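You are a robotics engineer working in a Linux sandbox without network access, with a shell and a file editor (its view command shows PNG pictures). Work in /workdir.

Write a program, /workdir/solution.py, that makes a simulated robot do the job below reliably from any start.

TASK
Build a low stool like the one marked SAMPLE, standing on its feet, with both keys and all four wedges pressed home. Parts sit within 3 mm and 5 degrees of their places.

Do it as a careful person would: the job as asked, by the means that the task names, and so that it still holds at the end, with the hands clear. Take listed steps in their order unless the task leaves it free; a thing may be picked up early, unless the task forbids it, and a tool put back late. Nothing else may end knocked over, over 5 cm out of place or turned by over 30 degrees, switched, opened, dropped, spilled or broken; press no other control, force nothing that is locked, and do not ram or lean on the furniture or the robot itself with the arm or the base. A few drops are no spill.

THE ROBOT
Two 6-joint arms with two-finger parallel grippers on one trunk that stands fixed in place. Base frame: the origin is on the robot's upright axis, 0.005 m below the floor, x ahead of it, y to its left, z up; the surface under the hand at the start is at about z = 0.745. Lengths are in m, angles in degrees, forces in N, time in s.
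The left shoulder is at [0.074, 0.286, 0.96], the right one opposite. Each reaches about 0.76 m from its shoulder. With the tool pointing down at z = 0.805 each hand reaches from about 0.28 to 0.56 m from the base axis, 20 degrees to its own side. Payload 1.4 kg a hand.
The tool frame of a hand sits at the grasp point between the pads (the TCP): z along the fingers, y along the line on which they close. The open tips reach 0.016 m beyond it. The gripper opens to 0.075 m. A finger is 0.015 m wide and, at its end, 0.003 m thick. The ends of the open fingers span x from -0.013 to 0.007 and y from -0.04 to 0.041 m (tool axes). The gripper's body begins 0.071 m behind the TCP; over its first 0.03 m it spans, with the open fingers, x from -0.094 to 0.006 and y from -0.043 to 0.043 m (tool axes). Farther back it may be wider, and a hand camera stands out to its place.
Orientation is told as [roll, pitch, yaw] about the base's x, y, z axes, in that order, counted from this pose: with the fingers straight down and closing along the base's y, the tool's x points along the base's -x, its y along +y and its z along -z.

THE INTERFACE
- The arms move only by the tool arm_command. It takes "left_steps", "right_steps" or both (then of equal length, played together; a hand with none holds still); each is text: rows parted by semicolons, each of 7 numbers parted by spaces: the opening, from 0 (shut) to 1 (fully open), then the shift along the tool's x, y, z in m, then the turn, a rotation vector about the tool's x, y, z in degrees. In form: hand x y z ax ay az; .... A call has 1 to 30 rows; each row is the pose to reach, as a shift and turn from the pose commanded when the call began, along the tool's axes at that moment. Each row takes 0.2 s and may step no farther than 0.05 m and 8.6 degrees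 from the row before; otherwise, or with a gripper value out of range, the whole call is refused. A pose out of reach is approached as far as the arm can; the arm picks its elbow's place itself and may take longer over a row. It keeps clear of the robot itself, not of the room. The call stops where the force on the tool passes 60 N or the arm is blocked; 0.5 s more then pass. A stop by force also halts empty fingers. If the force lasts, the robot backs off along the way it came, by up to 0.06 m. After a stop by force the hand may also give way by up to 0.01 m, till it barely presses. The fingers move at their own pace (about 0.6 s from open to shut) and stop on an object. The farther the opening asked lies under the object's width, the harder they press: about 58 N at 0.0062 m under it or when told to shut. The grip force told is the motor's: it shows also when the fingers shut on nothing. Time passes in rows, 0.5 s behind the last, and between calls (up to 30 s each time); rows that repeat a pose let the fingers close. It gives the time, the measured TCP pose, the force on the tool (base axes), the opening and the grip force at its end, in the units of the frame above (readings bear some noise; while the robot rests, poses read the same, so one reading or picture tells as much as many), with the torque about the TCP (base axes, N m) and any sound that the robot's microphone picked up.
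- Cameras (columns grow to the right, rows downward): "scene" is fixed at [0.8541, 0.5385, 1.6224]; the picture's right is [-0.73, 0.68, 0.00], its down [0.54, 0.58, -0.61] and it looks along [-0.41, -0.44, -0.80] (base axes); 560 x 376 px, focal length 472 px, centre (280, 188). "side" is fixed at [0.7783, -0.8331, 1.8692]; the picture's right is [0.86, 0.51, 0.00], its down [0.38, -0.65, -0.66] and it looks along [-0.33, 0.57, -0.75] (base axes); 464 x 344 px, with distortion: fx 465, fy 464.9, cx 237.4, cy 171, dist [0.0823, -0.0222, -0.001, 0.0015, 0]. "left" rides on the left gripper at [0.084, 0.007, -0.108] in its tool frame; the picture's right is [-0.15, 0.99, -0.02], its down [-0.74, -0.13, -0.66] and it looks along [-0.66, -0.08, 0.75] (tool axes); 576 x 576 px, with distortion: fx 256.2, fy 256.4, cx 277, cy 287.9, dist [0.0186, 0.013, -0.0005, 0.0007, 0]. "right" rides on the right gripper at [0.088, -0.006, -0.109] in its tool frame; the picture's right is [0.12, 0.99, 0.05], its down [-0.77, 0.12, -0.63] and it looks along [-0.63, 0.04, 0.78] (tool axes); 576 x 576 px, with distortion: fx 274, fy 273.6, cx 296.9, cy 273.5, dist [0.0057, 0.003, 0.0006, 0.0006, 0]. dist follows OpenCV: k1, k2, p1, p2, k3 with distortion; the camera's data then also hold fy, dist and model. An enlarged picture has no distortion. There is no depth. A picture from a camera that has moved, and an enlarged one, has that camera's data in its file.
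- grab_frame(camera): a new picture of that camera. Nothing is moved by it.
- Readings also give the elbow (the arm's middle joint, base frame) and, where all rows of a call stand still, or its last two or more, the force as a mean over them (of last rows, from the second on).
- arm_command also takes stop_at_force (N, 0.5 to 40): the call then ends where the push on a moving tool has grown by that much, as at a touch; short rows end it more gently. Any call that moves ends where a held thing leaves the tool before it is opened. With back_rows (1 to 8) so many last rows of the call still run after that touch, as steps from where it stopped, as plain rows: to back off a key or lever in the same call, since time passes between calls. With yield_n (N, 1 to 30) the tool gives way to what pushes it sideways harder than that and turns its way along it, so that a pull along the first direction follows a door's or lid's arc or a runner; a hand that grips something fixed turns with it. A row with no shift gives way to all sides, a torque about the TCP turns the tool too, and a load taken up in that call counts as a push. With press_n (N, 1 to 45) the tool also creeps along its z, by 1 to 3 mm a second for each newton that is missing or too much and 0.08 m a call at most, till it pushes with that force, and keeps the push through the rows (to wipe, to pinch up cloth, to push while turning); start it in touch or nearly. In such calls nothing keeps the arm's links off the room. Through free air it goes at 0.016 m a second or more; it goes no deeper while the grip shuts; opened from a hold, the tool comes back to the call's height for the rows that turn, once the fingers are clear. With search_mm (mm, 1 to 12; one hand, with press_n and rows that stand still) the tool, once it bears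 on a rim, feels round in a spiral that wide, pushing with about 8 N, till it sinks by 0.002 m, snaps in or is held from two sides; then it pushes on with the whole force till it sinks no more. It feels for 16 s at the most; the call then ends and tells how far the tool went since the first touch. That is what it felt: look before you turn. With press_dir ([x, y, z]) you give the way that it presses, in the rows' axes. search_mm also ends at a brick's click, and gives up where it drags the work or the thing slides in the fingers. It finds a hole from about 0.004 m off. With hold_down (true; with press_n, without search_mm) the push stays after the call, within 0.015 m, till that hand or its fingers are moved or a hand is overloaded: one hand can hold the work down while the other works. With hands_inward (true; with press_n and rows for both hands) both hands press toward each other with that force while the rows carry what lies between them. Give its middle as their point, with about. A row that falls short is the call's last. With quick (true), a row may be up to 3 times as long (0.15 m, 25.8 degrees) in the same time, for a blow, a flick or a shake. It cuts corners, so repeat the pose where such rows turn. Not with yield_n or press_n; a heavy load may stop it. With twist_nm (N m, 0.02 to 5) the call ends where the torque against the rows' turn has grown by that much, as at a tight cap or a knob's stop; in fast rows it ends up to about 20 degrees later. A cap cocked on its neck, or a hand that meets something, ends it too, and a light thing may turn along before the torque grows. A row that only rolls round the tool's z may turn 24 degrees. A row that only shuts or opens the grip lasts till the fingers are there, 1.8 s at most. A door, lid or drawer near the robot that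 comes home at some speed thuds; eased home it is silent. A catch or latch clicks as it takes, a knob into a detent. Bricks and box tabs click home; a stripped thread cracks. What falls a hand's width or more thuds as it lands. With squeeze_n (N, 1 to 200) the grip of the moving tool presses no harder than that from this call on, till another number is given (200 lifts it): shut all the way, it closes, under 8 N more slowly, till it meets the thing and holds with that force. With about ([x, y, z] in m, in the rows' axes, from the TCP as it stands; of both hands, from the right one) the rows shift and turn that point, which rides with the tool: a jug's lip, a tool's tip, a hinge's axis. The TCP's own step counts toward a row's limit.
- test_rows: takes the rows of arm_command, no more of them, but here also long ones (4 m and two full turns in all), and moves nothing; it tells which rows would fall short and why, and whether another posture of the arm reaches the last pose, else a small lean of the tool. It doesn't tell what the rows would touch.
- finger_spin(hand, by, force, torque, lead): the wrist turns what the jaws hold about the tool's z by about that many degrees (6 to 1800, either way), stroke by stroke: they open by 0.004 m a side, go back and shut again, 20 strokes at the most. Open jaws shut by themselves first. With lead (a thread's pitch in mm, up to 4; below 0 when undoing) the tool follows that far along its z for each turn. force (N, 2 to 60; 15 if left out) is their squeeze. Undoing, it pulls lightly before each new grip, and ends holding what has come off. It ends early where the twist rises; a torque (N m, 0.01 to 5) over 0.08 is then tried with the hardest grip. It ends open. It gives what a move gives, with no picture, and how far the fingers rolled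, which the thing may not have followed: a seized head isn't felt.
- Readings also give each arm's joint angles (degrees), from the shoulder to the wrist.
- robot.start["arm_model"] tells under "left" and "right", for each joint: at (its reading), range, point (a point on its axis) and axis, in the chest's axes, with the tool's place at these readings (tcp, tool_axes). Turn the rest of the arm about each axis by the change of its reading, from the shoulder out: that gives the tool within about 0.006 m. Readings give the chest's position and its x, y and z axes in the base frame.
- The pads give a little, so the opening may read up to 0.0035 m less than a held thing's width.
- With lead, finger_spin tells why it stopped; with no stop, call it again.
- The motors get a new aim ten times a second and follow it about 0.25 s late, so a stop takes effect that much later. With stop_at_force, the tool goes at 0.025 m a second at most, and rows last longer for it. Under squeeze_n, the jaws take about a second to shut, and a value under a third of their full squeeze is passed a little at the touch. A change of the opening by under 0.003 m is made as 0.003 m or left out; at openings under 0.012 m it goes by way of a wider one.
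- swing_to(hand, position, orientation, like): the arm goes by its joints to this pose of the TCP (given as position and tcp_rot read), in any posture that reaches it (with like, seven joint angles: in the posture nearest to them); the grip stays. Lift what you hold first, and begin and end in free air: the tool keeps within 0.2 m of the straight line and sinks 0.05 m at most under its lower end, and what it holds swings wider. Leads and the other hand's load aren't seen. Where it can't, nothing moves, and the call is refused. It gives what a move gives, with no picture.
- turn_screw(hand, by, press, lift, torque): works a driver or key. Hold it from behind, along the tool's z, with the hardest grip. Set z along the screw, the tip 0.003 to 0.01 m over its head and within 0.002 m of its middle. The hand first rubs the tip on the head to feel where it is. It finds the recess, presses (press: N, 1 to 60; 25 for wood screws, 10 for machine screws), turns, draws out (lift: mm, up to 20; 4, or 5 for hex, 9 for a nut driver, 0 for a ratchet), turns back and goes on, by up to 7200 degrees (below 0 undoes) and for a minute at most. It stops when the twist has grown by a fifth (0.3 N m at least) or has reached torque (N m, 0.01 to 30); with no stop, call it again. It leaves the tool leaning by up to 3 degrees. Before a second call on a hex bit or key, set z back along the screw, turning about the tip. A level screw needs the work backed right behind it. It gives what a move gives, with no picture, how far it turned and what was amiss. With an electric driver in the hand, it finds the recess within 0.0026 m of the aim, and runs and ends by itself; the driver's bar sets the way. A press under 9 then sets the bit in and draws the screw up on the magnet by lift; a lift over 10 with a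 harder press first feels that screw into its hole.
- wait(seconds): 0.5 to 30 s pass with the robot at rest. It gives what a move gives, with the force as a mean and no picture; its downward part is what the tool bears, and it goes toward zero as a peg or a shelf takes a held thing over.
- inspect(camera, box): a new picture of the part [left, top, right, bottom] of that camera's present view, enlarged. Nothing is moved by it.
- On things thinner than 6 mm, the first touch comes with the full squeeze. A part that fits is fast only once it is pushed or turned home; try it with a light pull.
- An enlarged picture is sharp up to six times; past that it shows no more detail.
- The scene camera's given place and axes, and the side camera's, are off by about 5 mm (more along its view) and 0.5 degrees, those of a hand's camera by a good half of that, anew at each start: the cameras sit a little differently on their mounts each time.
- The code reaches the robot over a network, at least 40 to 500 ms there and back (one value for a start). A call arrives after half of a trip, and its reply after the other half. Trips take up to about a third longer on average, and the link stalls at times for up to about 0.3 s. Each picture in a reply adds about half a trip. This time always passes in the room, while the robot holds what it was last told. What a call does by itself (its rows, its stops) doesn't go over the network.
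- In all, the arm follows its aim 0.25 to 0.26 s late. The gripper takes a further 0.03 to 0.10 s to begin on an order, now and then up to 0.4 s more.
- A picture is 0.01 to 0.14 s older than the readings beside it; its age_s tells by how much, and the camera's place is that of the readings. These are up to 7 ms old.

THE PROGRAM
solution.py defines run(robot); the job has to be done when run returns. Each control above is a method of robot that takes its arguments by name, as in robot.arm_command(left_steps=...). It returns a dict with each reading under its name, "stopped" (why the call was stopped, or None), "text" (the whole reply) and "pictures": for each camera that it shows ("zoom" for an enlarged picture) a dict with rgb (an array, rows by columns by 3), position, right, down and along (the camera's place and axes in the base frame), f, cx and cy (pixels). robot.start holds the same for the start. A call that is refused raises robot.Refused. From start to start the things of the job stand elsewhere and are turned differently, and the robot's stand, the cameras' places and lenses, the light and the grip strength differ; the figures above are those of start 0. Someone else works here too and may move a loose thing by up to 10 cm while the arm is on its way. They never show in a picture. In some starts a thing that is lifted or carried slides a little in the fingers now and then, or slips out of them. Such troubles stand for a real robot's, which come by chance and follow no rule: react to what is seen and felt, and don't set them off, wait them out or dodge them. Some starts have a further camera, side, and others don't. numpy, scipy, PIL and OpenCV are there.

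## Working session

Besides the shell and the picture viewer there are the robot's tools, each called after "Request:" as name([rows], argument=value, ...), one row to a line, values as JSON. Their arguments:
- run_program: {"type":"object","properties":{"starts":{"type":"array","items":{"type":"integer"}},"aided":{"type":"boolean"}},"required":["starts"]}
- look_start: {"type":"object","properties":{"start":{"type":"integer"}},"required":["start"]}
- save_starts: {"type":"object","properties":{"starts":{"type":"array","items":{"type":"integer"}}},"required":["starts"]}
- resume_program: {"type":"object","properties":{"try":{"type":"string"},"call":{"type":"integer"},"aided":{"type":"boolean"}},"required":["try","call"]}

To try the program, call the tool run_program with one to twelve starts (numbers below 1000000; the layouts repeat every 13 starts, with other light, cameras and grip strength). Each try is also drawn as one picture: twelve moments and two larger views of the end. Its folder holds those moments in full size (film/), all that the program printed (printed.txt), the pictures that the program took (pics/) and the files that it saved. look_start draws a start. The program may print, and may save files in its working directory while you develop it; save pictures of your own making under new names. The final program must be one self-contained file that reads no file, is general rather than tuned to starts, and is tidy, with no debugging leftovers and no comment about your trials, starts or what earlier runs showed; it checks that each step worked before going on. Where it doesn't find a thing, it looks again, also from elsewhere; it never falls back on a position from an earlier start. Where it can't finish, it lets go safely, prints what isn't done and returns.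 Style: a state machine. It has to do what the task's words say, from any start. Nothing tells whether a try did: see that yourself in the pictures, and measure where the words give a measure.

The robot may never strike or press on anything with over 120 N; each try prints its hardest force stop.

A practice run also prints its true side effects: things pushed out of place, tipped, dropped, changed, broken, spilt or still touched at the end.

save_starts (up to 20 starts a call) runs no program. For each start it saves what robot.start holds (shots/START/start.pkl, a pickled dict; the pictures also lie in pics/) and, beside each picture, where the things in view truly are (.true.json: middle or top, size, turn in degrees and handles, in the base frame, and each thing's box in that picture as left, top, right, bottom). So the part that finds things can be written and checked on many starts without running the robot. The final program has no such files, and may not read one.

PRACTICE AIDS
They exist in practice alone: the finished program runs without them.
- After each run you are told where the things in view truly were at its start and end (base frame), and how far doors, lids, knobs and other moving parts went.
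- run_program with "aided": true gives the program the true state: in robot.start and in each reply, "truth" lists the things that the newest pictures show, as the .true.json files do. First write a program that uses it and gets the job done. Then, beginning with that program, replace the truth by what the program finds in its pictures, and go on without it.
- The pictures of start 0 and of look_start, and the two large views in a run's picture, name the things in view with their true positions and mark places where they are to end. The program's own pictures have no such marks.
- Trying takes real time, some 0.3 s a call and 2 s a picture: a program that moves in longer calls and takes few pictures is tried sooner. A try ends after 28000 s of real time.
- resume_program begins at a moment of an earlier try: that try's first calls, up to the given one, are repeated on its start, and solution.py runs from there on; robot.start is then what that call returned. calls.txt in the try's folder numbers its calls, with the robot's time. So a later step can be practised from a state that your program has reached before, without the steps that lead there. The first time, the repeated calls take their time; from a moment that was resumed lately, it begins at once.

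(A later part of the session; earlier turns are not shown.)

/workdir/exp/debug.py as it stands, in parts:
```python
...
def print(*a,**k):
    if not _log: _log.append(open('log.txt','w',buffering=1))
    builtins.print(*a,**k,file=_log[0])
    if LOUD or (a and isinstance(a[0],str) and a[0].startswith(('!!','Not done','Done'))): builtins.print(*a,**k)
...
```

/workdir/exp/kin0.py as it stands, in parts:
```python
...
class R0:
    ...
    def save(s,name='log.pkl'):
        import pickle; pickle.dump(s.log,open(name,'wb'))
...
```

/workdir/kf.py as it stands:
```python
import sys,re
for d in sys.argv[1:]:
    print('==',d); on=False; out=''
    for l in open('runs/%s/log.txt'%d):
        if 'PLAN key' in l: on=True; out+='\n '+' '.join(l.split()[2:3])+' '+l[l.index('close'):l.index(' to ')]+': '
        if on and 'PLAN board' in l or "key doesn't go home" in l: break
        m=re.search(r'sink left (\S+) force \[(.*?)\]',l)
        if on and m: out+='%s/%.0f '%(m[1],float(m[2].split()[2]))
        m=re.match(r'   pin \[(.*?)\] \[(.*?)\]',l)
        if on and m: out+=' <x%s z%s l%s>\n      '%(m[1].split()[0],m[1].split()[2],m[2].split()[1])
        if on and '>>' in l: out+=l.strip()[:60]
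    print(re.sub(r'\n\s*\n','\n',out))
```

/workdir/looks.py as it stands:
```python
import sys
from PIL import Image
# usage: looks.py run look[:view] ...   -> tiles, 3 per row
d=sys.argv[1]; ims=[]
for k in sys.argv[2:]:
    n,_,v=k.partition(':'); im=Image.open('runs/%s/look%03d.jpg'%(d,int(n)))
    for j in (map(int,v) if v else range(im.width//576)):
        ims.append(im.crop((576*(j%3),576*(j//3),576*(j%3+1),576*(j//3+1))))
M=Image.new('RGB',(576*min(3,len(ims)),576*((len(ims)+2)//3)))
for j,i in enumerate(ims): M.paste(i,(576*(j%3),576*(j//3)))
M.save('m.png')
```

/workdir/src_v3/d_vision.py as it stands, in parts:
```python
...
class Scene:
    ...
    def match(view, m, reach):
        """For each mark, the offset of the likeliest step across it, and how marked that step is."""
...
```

```bash
cd /workdir && sed -i "s/if 'PLAN key' in l:/if 'PLAN key' in l or (on and 'PLAN end' in l):/; s/l.split()\[2:3\]/l.split()[1:3]/" kf.py; python3 kf.py 040_start2 041_start12 042_start7 | cut -c1-200; awk '/STATE start_pin/{on=1} /lost key/{exit} on' runs/041_start12/log.txt | cut -c1-220 | head -60
```

```text
== 040_start2

 key left close x tilt 8: 2.1/1 1.5/2 0.8/2 0.8/2 0.8/3 0.7/3 0.4/2  <x1.6 z2.7 l-3.3>
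      2.0/11  <x1.5 z2.7 l-3.>
      3.1/11  <x1.4 z2.7 l-2.9>
      4.8/15  <x1.4 z2.7 l-2.9>
 end left close x tilt 8:  <x0.7 z2.7 l-0.6>
 key left close x tilt 8: 2.3/1 1.1/2 1.3/4 -0.2/6  <x0.3 z1.5 l-0.2>
      -0.7/6  <x0.2 z0.1 l-0.4>
 key right close y tilt 0: 1.0/0 1.1/2 0.5/6  <x1.3 z22.7 l-1.3>
 key right close x tilt 16: 20.2/5 15.0/6 11.8/9 4.5/7 0.9/6 -1.8/7  <x-0.1 z1.1 l0.3>
      -1.4/6  <x0.1 z0.7 l-0.>
      -1.9/4  <x0. z-0.5 l0.1>
      
== 041_start12

 key left close x tilt 16: 25.5/5 24.4/12 23.5/17 21.7/23 17.5/26 15.7/34  <x-1.8 z27.3 l3.>
 end left close x tilt 16:  <x-1.9 z27.5 l3.4>
 key left close x tilt 16: 25.3/2 25.1/10 24.3/18 22.1/26 16.6/30 13.9/38  <x-1.8 z22.7 l2.6>
 end left close x tilt 16:  <x-1.8 z22.6 l3.6>
 key left close x tilt 16: 20.8/6 20.1/15 19.1/24 13.4/28 11.5/38  <x-1.8 z20.4 l2.9>
 end left close x tilt 16:  <x-1.9 z20.3 l3.6>
 key left close x tilt 16: 18.0/3 18.0/11 17.4/20 14.5/27 10.4/34 -4.4/35  <x-0.3 z2.3 l0.2>
      -8.3/27  <x-0.3 z-0.2 l0.5>
 end left close x tilt 16: 
 end right close x tilt 8: 
 key right close y tilt 0: 82.1/12 82.0/18 81.2/23 
== 042_start7

 key left close x tilt 16: 14.8/4 11.7/5 6.6/5 2.1/5 0.5/6 -0.2/6  <x-0.2 z2.9 l-0.8>
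      1.7/14  <x0.2 z3. l-1.1>
      3.2/15  <x0.2 z3. l-1.1>
      4.3/14  <x0.4 z3. l-1.3>
 end right close x tilt 16:  <x-0.3 z3.2 l0.>
 key right close x tilt 24: 2.8/2 1.0/3 0.2/3  <x-0.4 z2.9 l0.3>
      0.4/4  <x-0.5 z1.5 l0.4>
      0.1/6  <x-0.1 z-0. l-0.>
 key right close y tilt 24: 6.7/6 3.9/8 1.0/9 -0.4/9  <x0.4 z21.1 l0.2>
 key right close y tilt 0: 18.8/4 17.8/8 14.3/9 9.4/11 5.1/11 2.7/11 2.1/9 2.6/10 2.0/12 0.6/10 0.9/10 -0.0/6 
 key right close y tilt 0: 1.9/-0 1.9/1 2.2/6 1.4/8 1.3/8 0.8/9 0.2/10  <x0.8 z2.5 l-1.>
      -0.6/13  <x0.9 z-0.5 l-0.8>
      
STATE start_pin call 471 real 875 cpu 32 scale 0.969 floor 730.2
  look 113 [476] RRcs key 0.93/86 e[-0.3 -0.1 -0.3] z105.0 t4 | stretcher 0.92/212 e[-0.2  0.6 -0.6] z54.0 t0  r:chi1/1.0mm   low: 
  look 114 [482] RLRcs key 0.94/77 e[-0.3  0.6 -0.1] z94.0 t6 | stretcher 0.92/238 e[-0.2  0.6 -0.5] z54.0 t0  l:chi0/0.1mm r:chi1/0.7mm   low: 
   lined up 5 [-0.1 -2.7  5.3] [-4.5 -2.4 -0.6]
   slid [ 2.7  1.6 -2.3] [ 2.3  1.2 12.5]
   straight [ 2.3  0.3 -3.2] [ 2.5  1.6 10.6]
  look 115 [492] RLRcs stretcher 0.90/229 e[-1.  -0.1 -0.1] z54.0 t0 | key 0.94/56 e[-0.9  0.1 -0.1] z88.0 t3  l:chi0/0.1mm r:chi0/0.3mm   low: 
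   seen [ 1.1  0.4 -2.6] [-3.5 -1.3 -2.3]
   MOVED stretcher in stool 0.78->0.90/251 [-0.2 -0.7  0.5] [-0.5  0.2 -0.6]
  look 116 [498] RLRcs key 0.92/67 e[-0.5  0.5 -0.2] z90.0 t5 | stretcher 0.90/252 e[-0.8  0.1 -0. ] z54.0 t2  l:chi0/0.1mm r:chi3/1.0mm   low: foot:0.46/9 end:0.18/549
   lined up -5 [-0.1  0.2  4.4] [ 4.   2.1 -3.1]
   slid [ 1.7 -0.8 -3.4] [ 0.6 -0.2  5.2]
   straight [ 1.8  2.4 -5.5] [-4.  -1.5  2.4]
   MOVED stretcher in stool 0.86->0.92/226 [-1.1 -0.5  0.2] [-0.2  0.1  0.2]
  look 117 [511] RLRcs stretcher 0.92/225 e[-0.7  0.3  0.4] z54.0 t1 | key 0.95/56 e[-0.8  0.5 -0.1] z88.0 t4  l:chi0/0.1mm r:chi4/1.8mm   low: 
   seen [ 0.6 -0.  -2.2] [ 3.  2. -2.]
   MOVED stretcher in stool 0.34->0.88/236 [-0.  -0.2  4.7] [-1.6 -2.3  0.3]
  look 118 [517] RLRcs key 0.81/80 e[-0.2  0.7  0.5] z96.0 t4 | stretcher 0.88/216 e[-0.3  0.7  0.3] z53.0 t3  l:chi0/0.0mm r:chi2/1.1mm   low: foot:0.50/14 end:0.24/559
   lined up 5 [-0.7  0.8  5.6] [-3.7 -1.3 -1.8]
   slid [1.  5.9 1.1] [2.1 0.5 9.7]
   straight [1.8 4.3 0.7] [ 3.9  1.2 13.2]
  look 119 [530] RLRcs stretcher 0.18/244 e[-0.9 -1.4 -9.3] z53.0 t5 | key 0.80/68 e[-1.2  0.3  0.3] z104.0 t1  l:chi0/0.1mm r:chi2/1.1mm   low: foot:0.41/50 end:0.10/594 end:0.35/26
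Setback in start_pin: the stretcher isn't where it should be
!! [530] the stretcher isn't where it should be ['start_pin', 'watch'] ['key']
STATE recover call 530 real 1068 cpu 48 scale 0.969 floor 730.5
  look 120 [539] RRcs key 0.82/75 e[0.  0.  0.7] z105.0 t6  r:chi3/1.4mm   low: stretcher:0.16/188 foot:0.31/65 end:0.13/512
STATE next_step call 539 real 1098 cpu 50 scale 0.969 floor 730.4
  look 121 [541] cs     low: stretcher:0.46/29 end:0.52/24
STATE start_pin call 541 real 1104 cpu 50 scale 0.969 floor 730.5
  look 122 [546] RRcs key 0.72/94 e[-0.5  0.6  0.4] z105.0 t4 | stretcher 0.07/211 e[ 7.3  6.2 -9.2] z52.0 t5  r:chi10/1.9mm   low: foot:0.03/63 foot:0.13/184 end:0.05/492 end:0.10/8
Setback in start_pin: the stretcher isn't where it should be
!! [546] the stretcher isn't where it should be ['start_pin', 'carry', 'examine'] ['key']
STATE recover call 546 real 1117 cpu 52 scale 0.969 floor 730.4
  look 123 [554] RRcs key 0.72/93 e[-0.8  0.9  0.4] z106.0 t4  r:chi1/0.4mm   low: stretcher:0.06/212 foot:0.02/58 foot:0.10/187 end:0.05/494 end:0.04/9
STATE next_step call 554 real 1140 cpu 54 scale 0.969 floor 730.5
  look 124 [556] cs     low: stretcher:0.15/35 foot:0.22/22 foot:0.28/18 end:0.17/35 end:0.27/42
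   MOVED stretcher in stool 0.15->0.98/35 [ 0.3 -1.1  7.2] [-0.5 -4.4 -0.9]
   MOVED foot in stool 0.73->0.95/18 [-1.1  4.4 -1.3] [ 1.3 -0.  -0. ]
   MOVED end in stool 0.59->0.71/29 [ 0.9 -0.8  2.5] [-0.1 -1.3 -0.1]
  look 125 [556] cs stretcher 0.98/39 e[-2.  -0.3 -2.1] z51.0 t5 | foot 0.96/19 e[-1.7  1.   0.5] z0.0 t0 | foot 0.97/18 e[-2.9 -0.1 -0.7] z0.0 t0 | end 0.71/29 e[ -0.8   3.5 -14.6] z22.0 t3 | end 0.94/41 e[-0.8  0.8 -0.
STATE start_pin call 556 real 1146 cpu 55 scale 0.969 floor 730.5
   MOVED stretcher in stool 0.18->0.85/210 [1.6 0.2 8. ] [ 0.6 -4.  -0.4]
  look 126 [561] RRcs key 0.86/72 e[-0.6  0.   0.8] z118.0 t1 | stretcher 0.85/222 e[-0.9  0.8 -0.2] z50.0 t8  r:chi4/1.8mm   low: foot:0.27/77 end:0.10/561
  look 127 [566] RRcs key 0.70/104 e[-0.3  0.7  0.3] z106.0 t10 | stretcher 0.15/252 e[  7.5   7.7 -10.3] z53.0 t5  r:chi5/2.0mm   low: foot:0.41/24 end:0.09/521
Setback in start_pin: the stretcher isn't where it should be
!! [566] the stretcher isn't where it should be ['start_pin', 'line_up', 'watch'] ['key']
STATE recover call 566 real 1177 cpu 60 scale 0.969 floor 730.5
  look 128 [574] RRcs key 0.67/111 e[-0.4  0.3  0. ] z106.0 t10  r:chi5/1.6mm   low: stretcher:0.05/224 foot:0.04/42 end:0.11/526
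STATE next_step call 574 real 1204 cpu 62 scale 0.969 floor 730.5
  look 129 [576] cs     low: stretcher:0.09/35 foot:0.29/20 end:0.35/35 end:0.26/42
   MOVED stretcher in stool 0.09->0.97/35 [-0.2 -2.1  6.1] [ 0.2 -3.8 -1.1]
  look 130 [576] cs stretcher 0.97/36 e[-3.   1.1 -4.2] z52.0 t5 | foot 0.79/21 e[-3.   0.9  0.5] z0.0 t0 | end 0.92/42 e[-1.4  1.5 -1.3] z7.0 t3    low: foot:0.19/19
STATE park call 576 real 1211 cpu 63 scale 0.969 floor 730.5
      sink left 82.1 force [ 4.   3.5 12.5] side [-0.2 -0.1]
      sink left 82.0 force [-2.3  4.8 17.8] side [-0.2 -0.9]
      sink left 81.2 force [-0.6  4.2 23.1] side [-1.  -2.2]
```

```bash
cd /workdir && grep -n -B6 "key isn't where" runs/042_start7/log.txt | cut -c1-200 | head -12; grep -h -B3 "Setback in start_pin" runs/039_start9/log.txt runs/039_start11/log.txt | cut -c1-200; for s in 0 1 3 5 6 9 10 11; do awk '/PLAN wedge/{on=1} on && /   seen/' runs/039_start$s/log.txt | sed 's/   seen \[\([^]]*\)\].*/(\1)/' | tr -s ' ' | tr '\n' ' '; echo; done
```

```text
79-      sink left 2.6 force [ 4.  -1.4 10.5] side [-1.2  2.1]
80-      sink left 2.0 force [-1.  -0.9 12.2] side [-1.1  2.5]
81-      sink left 0.6 force [ 0.3 -0.8  9.9] side [-1.2  3. ]
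82-      sink left 0.9 force [ 3.7 -0.3 10.2] side [-1.2  3.2]
83-      sink left -0.0 force [-5.  -1.   5.6] side [-1.1  2.9]
84-  look 113 [487] RLRs key 0.33/35 e[-0.4 -0.2  0.1] z62.0 t3  l:chi0/0.2mm r:chi3/1.1mm   low: 
85:Setback in drive_key: the key isn't where it should be
86:!! [487] the key isn't where it should be ['drive_key', 'ease_off', 'examine'] []
   straight [-12.8   2.1   1.5] [-3.9 -1.7 16.2]
   MOVED key in right tool 0.30->0.42/24 [-0. -0.  0.] [-0.  0.  0.]
  look 81 [292] RLcs stretcher 0.88/113 e[-0.7  0.4 -0.4] z52.0 t0 | key 0.42/24 e[-0.4  7.4  3.7] z85.0 t14  l:chi1/0.4mm r:chi2/0.8mm   low: 
Setback in start_pin: the key isn't where it should be
--
STATE start_pin call 304 real 632 cpu 61 scale 0.940 floor 734.8
   MOVED stretcher in stool 0.24->0.44/89 [ 0. -0. -0.] [-0.  0. -0.]
  look 85 [309] RLRc key 0.54/80 e[-1.   6.7  2.9] z92.0 t14 | stretcher 0.44/99 e[-0.8  7.2 -5.5] z50.0 t3  l:chi10/0.8mm r:chi1/0.5mm   low: end:0.13/580 end:0.29/14
Setback in start_pin: the stretcher isn't where it should be
--
   MOVED wedge in right tool 0.46->0.92/33 [-0.   2.  -1.9] [10.2  0.2 -0.1]
  look 164 [735] RLcs end 0.93/181 e[-0.7  0.7  1. ] z6.0 t0 | wedge 0.92/32 e[-0.6  0.6  0.4] z148.0 t11  l:chi0/0.1mm r:chi1/0.1mm   low: 
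   seen [3.9 3.3 1.9] [-3.9 -0.5  0.4]
Setback in start_pin: the wedge doesn't go into its hole
( 0.9 0.7 -8. ) ( 0.1 0.2 -9.5) ( 0.5 -0. -10.8) ( 0.6 0.6 -7.2) 
( 0.8 0. -8.2) (-0.2 0.3 -9.2) ( 0.2 0.3 -10.3) ( 0.2 -0.3 -12.1) 
( -0.6 0. -12. ) ( 0.3 -0.3 -12.1) ( -0. -0.3 -10.5) ( 0.3 0.4 -10.9) 
(-0.3 0.3 -9. ) ( -0.4 -0.2 -11.9) ( -0.1 0.2 -10.3) ( 1.1 0.6 -6.9) 
( 0.4 -0.2 -10.9) (-0.8 -0.6 -7.2) ( 1.4 -0.1 -8.9) (-3.4 2.4 2. ) (-1. 0.4 -9.1) 
( 0.5 0.3 -12.2) (-1. 0.7 -4.2) (-0.1 -0.2 -9.7) (-0.9 0.6 -5.7) 
( -0.1 0.2 -10.1) ( 0.2 -0.3 -11.2) ( 0.5 2.4 -2.2) (-0.8 1.4 -6.2) ( 0.3 -0.4 -8.1) 
(-0.8 -0. -7.2) ( -0.2 0.4 -10. ) (-2.2 0.9 3.8) ( 5. -1. 1.6) (-3.3 -0. 4. ) (4.6 0.5 3.5) (-1.9 -0.6 1.8) (3.9 3.3 1.9) ( 0.7 0.7 -7.7) ( 0.2 -0.3 -9.8) 
```

```bash
cd /workdir && awk '/STATE start_pin/{on=1} /STATE drive_pin/{exit} on' runs/039_start9/log.txt | cut -c1-200 | head -34; grep -B32 "Setback in start_pin" runs/039_start11/log.txt | grep -v "look" | cut -c1-120 | head -12; grep "PLAN wedge.*to" runs/039_start11/log.txt;  python3 looks.py 042_start7 113:013; cp m.png m2.png; python3 looks.py 039_start9 80:23 81:02 85:2; python3 -c "
from PIL import Image
a=Image.open('m2.png');b=Image.open('m.png');M=Image.new('RGB',(1728,1728));M.paste(a,(0,0));M.paste(b,(0,576));M.resize((1296,1296)).save('m.png')"
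```

```text
STATE start_pin call 269 real 540 cpu 53 scale 0.940 floor 735.7
  look 79 [275] RRcs key 0.71/85 e[-0.7  1.5  8.2] z92.0 t7 | stretcher 0.82/88 e[-0.9  0.6 -0.3] z52.0 t0  r:chi3/1.5mm   low: 
   MOVED key in right tool 0.71->0.85/53 [ 1.  -0.2 -1.2] [ 0.  -2.7  0.5]
  look 80 [280] RRcs key 0.85/50 e[-0.9  2.2  7.1] z87.0 t7 | stretcher 0.93/137 e[-0.9  0.4 -0.4] z52.0 t0  r:chi4/0.7mm   low: 
   lined up -5 [-0.7  0.1  5.9] [-2.5 -1.6 10. ]
   slid [-12.6   1.1   2.3] [-2.2 -0.4 18.4]
   straight [-12.8   2.1   1.5] [-3.9 -1.7 16.2]
   MOVED key in right tool 0.30->0.42/24 [-0. -0.  0.] [-0.  0.  0.]
  look 81 [292] RLcs stretcher 0.88/113 e[-0.7  0.4 -0.4] z52.0 t0 | key 0.42/24 e[-0.4  7.4  3.7] z85.0 t14  l:chi1/0.4mm r:chi2/0.8mm   low: 
Setback in start_pin: the key isn't where it should be
!! [292] the key isn't where it should be ['start_pin', 'watch'] ['key']
STATE recover call 292 real 601 cpu 59 scale 0.940 floor 734.8
  look 82 [302] RLRcs key 0.66/60 e[-1.  6.  3.] z82.0 t17  l:chi30/1.8mm r:chi10/2.8mm   low: stretcher:0.48/117 foot:0.51/229 end:0.23/682 foot:0.16/74 end:0.17/18
STATE next_step call 302 real 626 cpu 61 scale 0.940 floor 734.8
  look 83 [304] cs     low: foot:0.20/21
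   MOVED foot in stool 0.20->0.94/21 [ 0.4  0.2 -0.1] [-0.1  1.4 -0.2]
  look 84 [304] cs foot 0.94/22 e[-0.4  0.3 -0. ] z0.0 t0    low: 
STATE start_pin call 304 real 632 cpu 61 scale 0.940 floor 734.8
   MOVED stretcher in stool 0.24->0.44/89 [ 0. -0. -0.] [-0.  0. -0.]
  look 85 [309] RLRc key 0.54/80 e[-1.   6.7  2.9] z92.0 t14 | stretcher 0.44/99 e[-0.8  7.2 -5.5] z50.0 t3  l:chi10/0.8mm r:chi1/0.5mm   low: end:0.13/580 end:0.29/14
Setback in start_pin: the stretcher isn't where it should be
!! [309] the stretcher isn't where it should be ['start_pin', 'carry', 'examine'] ['key']
STATE recover call 309 real 643 cpu 64 scale 0.940 floor 734.8
   MOVED key in right tool 0.52->0.77/85 [ 8.9 -0.1 -1.1] [ -0.3 -10.   -0.7]
  look 86 [318] RLRcs key 0.77/77 e[0.  2.4 1.4] z91.0 t15  l:chi3/0.5mm r:chi1/0.5mm   low: stretcher:0.42/117 end:0.18/679 end:0.38/13
STATE next_step call 318 real 667 cpu 66 scale 0.940 floor 734.8
  look 87 [320] cs     low: 
STATE start_pin call 320 real 671 cpu 66 scale 0.940 floor 734.8
   MOVED stretcher in stool 0.71->0.86/92 [-3.   2.3  1. ] [ 0.1 -1.3 -1. ]
  look 88 [325] RLRc key 0.80/120 e[-0.5  1.5  2.8] z100.0 t3 | stretcher 0.86/86 e[-0.5  1.   0.1] z52.0 t0  l:chi7/0.4mm r:chi1/0.6mm   low: end:0.21/17
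  look 89 [331] RLRcs key 0.90/59 e[0.  1.9 2.1] z89.0 t7 | stretcher 0.90/145 e[-0.4  1.1 -0. ] z52.0 t0  l:chi2/0.2mm r:chi1/0.5mm   low: 
   lined up 5 [-0.5 -2.7  5.4] [-3.2 -1.9 -0.5]
   slid [-2.1  1.9 -3.3] [-6.9 -2.8  3.5]
   straight [-2.5  0.3 -8.9] [4.8 2.8 2.9]
   seen [-2.2  0.9  3.8] [-2.9 -0.6  4.4]
   lined up -11 [ 5.  -0.5  3.6] [-3.2 -1.6 -0.8]
   slid [ 5.4 -1.9 -1.1] [-2.   1.5 20.6]
   straight [ 5.7 -1.9 -2. ] [-3.7  0.5 23.1]
   seen [ 5.  -1.   1.6] [2.4 1.  4.1]
   lined up 11 [-2.8  0.7  5.1] [-1.2  0.7  0.8]
   slid [-1.1 -1.2 -0.7] [-4.9 -0.9 26.4]
   straight [-0.8 -1.3 -3. ] [-5.8  0.2 26.6]
   seen [-3.3 -0.   4. ] [-4.   0.6  6.3]
   lined up -11 [2.8 0.5 5.1] [-3.  -0.2  0.2]
   slid [ 5.7 -1.   0.2] [-3.3  1.8 26. ]
   straight [ 5.8 -0.4 -1.7] [-4.  -0.4 24.3]
 PLAN wedge right at [ 0.  0. 27.] close x tilt 8 to [385.8 -65.8 884.8] -102
 PLAN wedge right at [ 0.  0. 27.] close x tilt 16 to [449.7 -79.3 884.8] -102
 PLAN wedge right at [ 0.  0. 27.] close x tilt 8 to [ 347.  -244.5  884.9] -102
 PLAN wedge right at [ 0.  0. 27.] close x tilt 8 to [ 413.5 -259.2  884.7] -102
```

View /workdir/m.png

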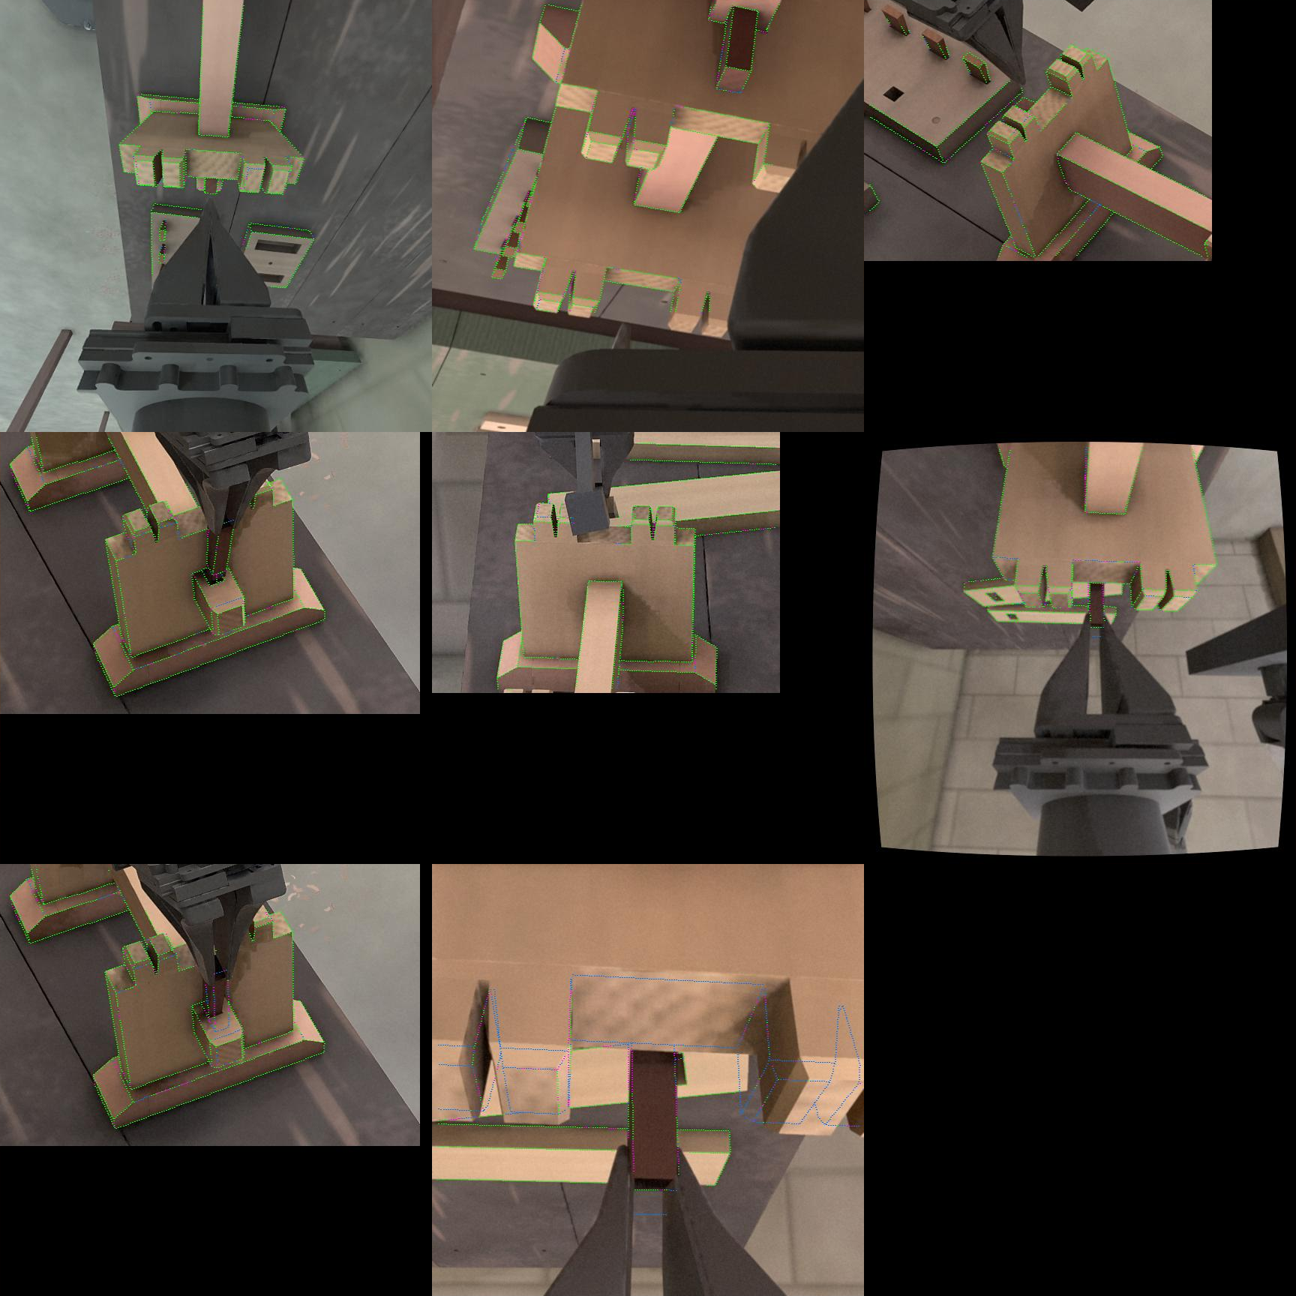

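```bash
cd /workdir && sed -n 160,438p src/d_vision.py
```

```text
        if step is not None:
            self.scale, self.values = self.scale + step[0], self.values + step
        for node, T in zip(self.nodes, poses):
            if step is not None and node.slot is not None:
                twist = node.basis @ step[node.slot]
                T = T @ pose(twist[:3], turned(twist[3:]))
            node.T = T

    def motion(self, node, points):
        """How points fixed to a node move in the world with each unknown."""
        result = np.zeros((len(points), 3, len(self.cov)))
        for link in node.chain():
            if link.slot is not None:
                T = link.world()
                swept = np.cross(T[:3, :3].T, (points - T[:3, 3])[:, None]).transpose(0, 2, 1)
                result[:, :, link.slot] = T[:3, :3] @ link.basis[:3] + swept @ link.basis[3:]
        return result

    def doubt(self, node, other, point=None):
        """The standard deviation, in metres, of a point of one node as seen from another."""
        points = np.array([node.world()[:3, 3] if point is None else point])
        J = (self.motion(node, points) - self.motion(other, points))[0]
        return math.sqrt(max(np.linalg.eigvalsh(J @ self.cov @ J.T)[-1], 0.0))

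    # -- what a view should show ---------------------------------------------

    def cast(self, view, pixels):
        """Depth, index of the thing (-1 for none) and surface normal behind each pixel."""
        camera = view.camera.world()
        rays = view.rays(pixels) @ camera[:3, :3].T
        lengths = np.linalg.norm(rays, axis=1)
        depth, owner = np.full(len(rays), np.inf), np.full(len(rays), -1)
        normal = np.tile(Z, (len(rays), 1))
        for index, node in enumerate(self.nodes):
            if node.shape is None:
                continue
            T, size = node.world(), self.size_of(node)
            offset = apply(T, node.shape.middle * size) - camera[:3, 3]
            reach = offset @ offset - (node.shape.radius * size) ** 2
            near = np.flatnonzero((rays @ offset / lengths > math.sqrt(max(reach, 0))) | (reach < 0))
            if len(near):
                t, n = node.shape.cast(apply(inv(T), camera[:3, 3]) / size, rays[near] @ T[:3, :3] / size)
                first = t < depth[near]
                hit = near[first]
                depth[hit], owner[hit], normal[hit] = t[first], index, n[first] @ T[:3, :3].T
        return depth, owner, normal

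    def marks(self, view, spacing=6.0):
        """Sample the edges that the view should show, with their response to the unknowns."""
        camera = view.camera.world()
        back = inv(camera)
        owner, edge, where, points, heading = [], [], [], [], []
        for index, node in enumerate(self.nodes):
            if not node.tracked:
                continue
            ends = apply(back @ node.world(), node.shape.edges * self.size_of(node))
            pixels = view.project(ends)
            lengths = np.linalg.norm(pixels[:, 1] - pixels[:, 0], axis=1)
            shown = np.all((pixels.max(1) > 0) & (pixels.min(1) < view.size), axis=1) & (ends[..., 2].max(1) > 0.03)
            counts = np.where(shown & (lengths > 3), np.clip(lengths / spacing, 1, 150), 0).astype(int)
            which = np.repeat(np.arange(len(ends)), counts)
            t = (np.arange(len(which)) - np.repeat(np.cumsum(counts) - counts, counts) + 0.5) / counts[which]
            owner.append(np.full(len(which), index))
            edge.append(which)
            where.append(t)
            heading.append(ends[which, 1] - ends[which, 0])
            points.append(ends[which, 0] + t[:, None] * heading[-1])
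        m = Marks(owner=np.concatenate(owner), edge=np.concatenate(edge), where=np.concatenate(where),
                  point=np.vstack(points), heading=np.vstack(heading), pixel=view.project(np.vstack(points)))
        m = m[view.inside(m.pixel, 5) & (m.point[:, 2] > 0.03)]
        m = m[self.cast(view, m.pixel)[0] > m.point[:, 2] - 0.0006]
        m.tangent = view.project(m.point + 1e-3 * m.heading) - m.pixel
        m.tangent /= np.linalg.norm(m.tangent, axis=1, keepdims=True)
        m.normal = m.tangent[:, ::-1] * (-1, 1)
        m = self._classify(view, m)
        world = apply(camera, m.point)
        lens = np.zeros((len(m), 2, 3))
        lens[:, 0, 0], lens[:, 1, 1] = view.focal[:, None] / m.point[:, 2]
        lens[:, :, 2] = -(m.pixel - view.centre) / m.point[:, 2:]
        moved = -self.motion(view.camera, world)
        for index in np.unique(m.owner):
            node, own = self.nodes[index], m.owner == index
            moved[own] += self.motion(node, world[own])
            moved[own, :, 0] = (world[own] - node.world()[:3, 3]) / self.scale
        m.flow = lens @ camera[:3, :3].T @ moved
        m.across = np.einsum("ni,nij->nj", m.normal, m.flow)
        return m

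    def _classify(self, view, m):
        """Keep the marks that part two unlike surfaces; say which side is wood or lit."""
        offsets = np.array([-2.5, -0.4, 0.4, 2.5])[:, None, None]
        depth, owner, normal = self.cast(view, (m.pixel + offsets * m.normal).reshape(-1, 2))
        depth, owner, normal = depth.reshape(4, -1), owner.reshape(4, -1), normal.reshape(4, -1, 3)
        stuff = np.array([node.stuff for node in self.nodes] + ["bench"], object)[owner]
        alike = (owner[:-1] == owner[1:]) & (np.sum(normal[:-1] * normal[1:], axis=2) > 0.9)
        steady = alike | ((owner[:-1] == owner[1:]) & (stuff[1:] == "robot"))
        jump = np.abs(np.minimum(depth[1], 9) - np.minimum(depth[2], 9)) > 0.004
        m.wood = (stuff[2] == "wood") * 1.0 - (stuff[1] == "wood")
        lit = normal[2, :, 2] - normal[1, :, 2]
        m.lit = np.where((stuff[1] == stuff[2]) & ~jump & (np.abs(lit) > 0.5), np.sign(lit), 0.0)
        m.clean = steady[0] & steady[2]
        masked = (stuff == "robot") & (depth < m.point[:, 2])
        return m[(~alike[1] | jump) & ~masked.any(0)]

    # -- coarse search -------------------------------------------------------

    @staticmethod
    def _scores(view, m, shifts, blur):
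        """How well each set of shifted marks lies on steps of the picture."""
        pixels = m.pixel + shifts
        slopes = lookup(view.slopes(blur), pixels)
        across = slopes[..., :2] * m.normal[:, :1] + slopes[..., 2:] * m.normal[:, 1:]
        along = slopes[..., :2] * m.tangent[:, :1] + slopes[..., 2:] * m.tangent[:, 1:]
        outline = across[..., 0] * m.wood
        outline = (outline - 0.5 * np.abs(along[..., 0])) / (np.abs(outline) + np.abs(along[..., 0]) + 0.35)
        crease = np.abs(across[..., 1]) * np.where(across[..., 1] * m.lit < 0, 0.4, 1.0)
        crease = 0.6 * (crease - 0.7 * np.abs(along[..., 1])) / (crease + np.abs(along[..., 1]) + 0.15)
        return np.sum(np.where(m.wood != 0, outline, crease) * view.inside(pixels), axis=1)

    def search(self, view, m, cov):
        """The step of the unknowns, within their covariance, that lays the marks best on the picture."""
        m = m[np.unique(np.linspace(0, len(m) - 1, 260).astype(int))]
        variances, axes = np.linalg.eigh(cov)
        root = axes * np.sqrt(np.maximum(variances, 0))
        _, gains, modes = np.linalg.svd(m.across @ root / math.sqrt(len(m)), full_matrices=False)
        count = min(6, int(np.sum(gains > 0.5)))
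        if count == 0 or gains[0] < 0.9:
            return np.zeros(len(cov))
        gains, basis = gains[:count], root @ modes[:count].T
        flow = (m.flow @ basis).reshape(-1, count).T.astype(np.float32)

        def rate(guesses, blur):
            shifts = (guesses.astype(np.float32) @ flow).reshape(len(guesses), -1, 2)
            return self._scores(view, m, shifts, blur) / len(m) - 0.003 * np.sum(guesses ** 2, axis=1)

        blur = 1.5
        while np.prod(2 * np.round(2.8 * gains / (1.3 * blur)) + 1) > 3000:
            blur *= 2
        reaches = np.round(2.8 * gains / (1.3 * blur)).astype(int)
        grid = np.array(list(itertools.product(*[range(-r, r + 1) for r in reaches])), float)
        order = np.argsort(-rate(grid * 1.3 * blur / gains, blur))
        seeds = []
        for cell in grid[order[:60]]:
            if len(seeds) < 4 and all(np.abs(cell - other).max() > 1 for other in seeds):
                seeds.append(cell)
        guesses = np.array(seeds + [np.zeros(count)]) * 1.3 * blur / gains
        moves = np.vstack([np.zeros(count), np.eye(count), -np.eye(count)]) / gains
        while True:
            for stride in (0.8, 0.8, 0.8, 0.4, 0.4, 0.4):
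                tried = guesses[:, None] + moves * stride * blur
                rates = rate(tried.reshape(-1, count), blur).reshape(len(guesses), -1)
                gain = np.maximum(rates - rates[:, :1], 0)
                merged = guesses + (gain / np.maximum(gain.max(1, keepdims=True), 1e-9)) @ moves * stride * blur
                tried = np.concatenate([tried, merged[:, None]], axis=1)
                rates = np.column_stack([rates, rate(merged, blur)])
                guesses = tried[np.arange(len(guesses)), rates.argmax(1)]
            if blur <= 1.5:
                return basis @ guesses[rates.max(1).argmax()]
            blur /= 2

    # -- fine fit ------------------------------------------------------------

    @staticmethod
    def match(view, m, reach):
        """For each mark, the offset of the likeliest step across it, and how marked that step is."""
        steps = np.arange(-reach - 1.5, reach + 1.6, 0.5)
        line = m.pixel[:, None] + steps[:, None] * m.normal[:, None]
        colour = np.mean([lookup(view.colour, line + k * m.tangent[:, None]) for k in (-2, -1, 0, 1, 2)], axis=0)
        change = colour[:, 4:] + colour[:, 3:-1] - colour[:, 1:-3] - colour[:, :-4]
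        steps = steps[2:-2]
        size = np.linalg.norm(change, axis=2)
        contrast = size / (colour[:, 2:-2, 0] + 30)
        woody = lookup(view.wood, line[:, 4:]) - lookup(view.wood, line[:, :-4])
        sense = np.where(woody * m.wood[:, None] < 0, 0.15, 1.0) * np.where(change[..., 0] * m.lit[:, None] < 0, 0.4, 1.0)
        peak = np.pad((size[:, 1:-1] >= size[:, :-2]) & (size[:, 1:-1] > size[:, 2:]), ((0, 0), (1, 1)))
        strength = peak * sense * contrast ** 2 / (contrast ** 2 + 0.2 ** 2)
        best = np.clip((strength * np.exp(-0.5 * (steps / (0.5 * reach)) ** 2)).argmax(1), 1, len(steps) - 2)
        rows = np.arange(len(m))
        before, at, after = (size[rows, best + k] for k in (-1, 0, 1))
        fraction = np.clip(0.5 * (before - after) / np.minimum(before - 2 * at + after, -1e-6), -0.5, 0.5)
        return steps[best] + 0.5 * fraction, strength[rows, best]

    def _weights(self, view, m, strength):
        """The information of each mark; marks along one edge share their errors."""
        _, line, counts = np.unique(m.owner * 1000 + m.edge, return_inverse=True, return_counts=True)
        variance = 0.3 ** 2 + (0.00012 * view.focal[0] / m.point[:, 2]) ** 2
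        return strength * np.where(m.clean, 1.0, 0.25) / variance / np.maximum(counts[line] / 3, 1)

    def _solve(self, views, base, step, reaches, skip=()):
        """Iterate the fit from a step; return the new step and the information gained."""
        for reach in reaches:
            self.restore(base, step)
            rows = []
            for view in views:
                m = self.marks(view)
                m = m[~np.isin(m.owner, skip)]
                if len(m):
                    offset, strength = self.match(view, m, reach)
                    rows.append((m.across, offset, self._weights(view, m, strength)))
            if not rows:
                return step, np.zeros_like(self.cov)
            J, offset, weight = (np.concatenate(column) for column in zip(*rows))
            target = offset + J @ step
            for width in (0.5 * reach, 0.35 * reach, 0.25 * reach):
                robust = weight / (1 + ((target - J @ step) / max(width, 0.7)) ** 2) ** 2
                information = J.T @ (J * robust[:, None])
                step = self.cov @ np.linalg.solve(np.eye(len(step)) + information @ self.cov, J.T @ (robust * target))
        return step, information

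    def agreement(self, views):
        """For each thing in view: the share of its marks that lie on a step, and their number."""
        tally = {}
        for view in views:
            m = self.marks(view)
            if len(m):
                offset, strength = self.match(view, m, 3.0)
                slack = np.maximum(1.0, 0.0003 * view.focal[0] / m.point[:, 2])
                good = (np.abs(offset) < slack) & (strength > 0.2)
                weight = np.where(m.wood != 0, 1.0, 0.4) * np.where(m.clean, 1.0, 0.4)
                for index in np.unique(m.owner):
                    own = m.owner == index
                    tally[index] = tally.get(index, 0) + np.array([weight[own] @ good[own], weight[own].sum()])
        return {self.nodes[index]: (good / total, total) for index, (good, total) in tally.items()}

    def fit(self, views):
        """Update the estimate from pictures taken at one moment; return the agreement of each thing."""
        base, step, cov = self.snapshot(), np.zeros(len(self.cov)), self.cov.copy()
        for view in views:
            step, cov = self._lock_on(view, base, step, cov)
        step, information = self._solve(views, base, step, (5.0, 3.0))
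        self.restore(base, step)
        report = self.agreement(views)
        doubted = [self.nodes.index(node) for node, (share, _) in report.items() if share < 0.45]
        if doubted:
            step, information = self._solve(views, base, step, (3.0,), doubted)
            self.restore(base, step)
        self.cov = self._narrowed(self.cov, information)
        return report

    def measure(self, view, root):
        """Update the estimate from one thing alone that already lies on its picture."""
        base, skip = self.snapshot(), [index for index, node in enumerate(self.nodes) if root not in node.chain()]
        step, information = self._solve([view], base, np.zeros(len(self.cov)), (3.0,), skip)
        self.restore(base, step)
        self.cov = self._narrowed(self.cov, information)

    def _lock_on(self, view, base, step, cov):
        """Search for all things together, then for one after the other, each narrowing the next search."""
        self.restore(base, step)
        m = self.marks(view)
        if len(m) < 8:
            return step, cov
        own = [node.slot for node in view.camera.chain() if node.slot is not None]
        shared = np.concatenate(own)
        camera_only = cov[:, shared] @ np.linalg.pinv(cov[np.ix_(shared, shared)], hermitian=True) @ cov[shared]
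        jump = self.search(view, m, camera_only)
        if jump.any():
            step = step + jump
            cov = self._narrowed(cov, m.across.T @ m.across / (len(m) * 4.0 ** 2 / 6))
            self.restore(base, step)
            m = self.marks(view)
        start = step
        things, counts = np.unique(m.owner, return_counts=True)
        for index in things[np.argsort(-counts)]:
            part = m[m.owner == index]
            part.pixel = part.pixel + part.flow @ (step - start)
            if len(part) < 6:
                continue
            jump = self.search(view, part, cov)
            if jump.any():
                if self._scores(view, part, (part.flow @ jump)[None], 1.5)[0] > 0.2 * len(part):
                    step = step + jump
                    cov = self._narrowed(cov, part.across.T @ part.across / (len(part) * 1.5 ** 2 / 6))
        return step, cov

    @staticmethod
    def _narrowed(cov, information):
        cov = cov @ np.linalg.inv(np.eye(len(cov)) + information @ cov)
        return (cov + cov.T) / 2
```

```bash
cd /workdir && cat > errs.py <<'EOF'
import sys,re,numpy as np
for d in sys.argv[1:]:
    st=''
    for l in open('runs/%s/log.txt'%d):
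        if l.startswith('STATE'): st=l.split()[1]
        m=re.match(r'   MOVED (\w+) in \w+ tool (\S+) \[(.*?)\] \[(.*?)\]',l)
        if m and (np.abs(np.array(m[3].split(),float)).max()>2.5 or np.abs(np.array(m[4].split(),float)).max()>4): print(d[4:],st,' '.join(l.split()))
        if l.startswith('  look'):
            for m in re.finditer(r'(\w+) (\S+/\d+) e\[(.*?)\] z(\S+)',l):
                e=np.array(m[3].split(),float)
                if 4<np.linalg.norm(e)<30 and st!='inspect_stool': print(d[4:],st,'ERR',l.split()[1],m[0])
EOF
python3 errs.py 039_start{0,1,2,3,5,6,7,9,10,11,12}; ls runs/039_start9/pics | sed -n '1,6p'; ls runs/039_start9/pics | wc -l; du -sh runs; df -h . | tail -1
```

```text
start0 clear_site MOVED board in right tool 0.53->0.99/168 [-0.4 -0.1 -2.6] [-0.2 1.5 0. ]
start0 lay_board MOVED board in left tool 0.24->0.95/145 [-0.7 -0.1 -4.7] [-0.1 -0.5 -0.1]
start3 close_frame ERR 73 end 0.52/110 e[0.1 0.1 4.8] z6.0
start3 lay_board MOVED board in left tool 0.22->0.94/147 [ 0.3 -0.1 -6.6] [-0.2 -1.3 0.3]
start5 start_pin MOVED wedge in right tool 0.60->0.96/49 [ 0. 0.2 -0.1] [11.7 -0.1 -0.4]
start7 clear_site MOVED foot in left tool 0.73->0.95/91 [ 0.1 0.7 -2.9] [ 2.3 -0.1 0.1]
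start9 fetch_part MOVED key in right tool 0.60->0.83/203 [0.8 0.1 5.1] [ 0.3 3.3 -0.4]
start9 fetch_part ERR 77 key 0.83/200 e[-0.9  1.2  9.2] z40.0
start9 start_pin ERR 79 key 0.71/85 e[-0.7  1.5  8.2] z92.0
start9 start_pin ERR 80 key 0.85/50 e[-0.9  2.2  7.1] z87.0
start9 start_pin ERR 81 key 0.42/24 e[-0.4  7.4  3.7] z85.0
start9 recover ERR 82 key 0.66/60 e[-1.  6.  3.] z82.0
start9 start_pin ERR 85 key 0.54/80 e[-1.   6.7  2.9] z92.0
start9 start_pin ERR 85 stretcher 0.44/99 e[-0.8  7.2 -5.5] z50.0
start9 recover MOVED key in right tool 0.52->0.77/85 [ 8.9 -0.1 -1.1] [ -0.3 -10. -0.7]
start10 clear_site ERR 28 foot 0.99/109 e[ 2.1 -3.9  0.2] z0.0
start10 clear_site ERR 29 foot 1.00/86 e[ 2.3 -4.2  0.3] z0.0
start10 drive_pin ERR 117 key 0.88/19 e[0.1 0.  4.5] z52.0
start10 start_pin ERR 161 wedge 0.65/42 e[ 4.7  2.  -0.3] z145.0
start10 start_pin MOVED wedge in right tool 0.50->0.80/10 [0. 0.7 5. ] [10.2 -0.1 -0. ]
start10 start_pin ERR 162 wedge 0.80/9 e[2.1 1.9 4.3] z135.0
start10 start_pin MOVED wedge in right tool 0.42->0.54/37 [-0.1 -1.4 -4.4] [-9. 0.2 0.6]
start10 start_pin ERR 163 wedge 0.54/34 e[ 4.   1.5 -0.2] z141.0
start10 start_pin ERR 164 wedge 0.63/6 e[3.9 1.5 1.6] z135.0
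start11 start_pin MOVED wedge in right tool 0.46->0.92/33 [-0. 2. -1.9] [10.2 0.2 -0.1]
start11 start_pin MOVED wedge in right tool 0.39->0.96/72 [-0. 0.5 -0.7] [ 6. 0.2 -0.6]
000_left.json
000_left.png
000_right.json
000_right.png
000_scene.json
000_scene.png
828
5.4G	runs
/dev/vda        252G  7.0G   75G   9% /
```

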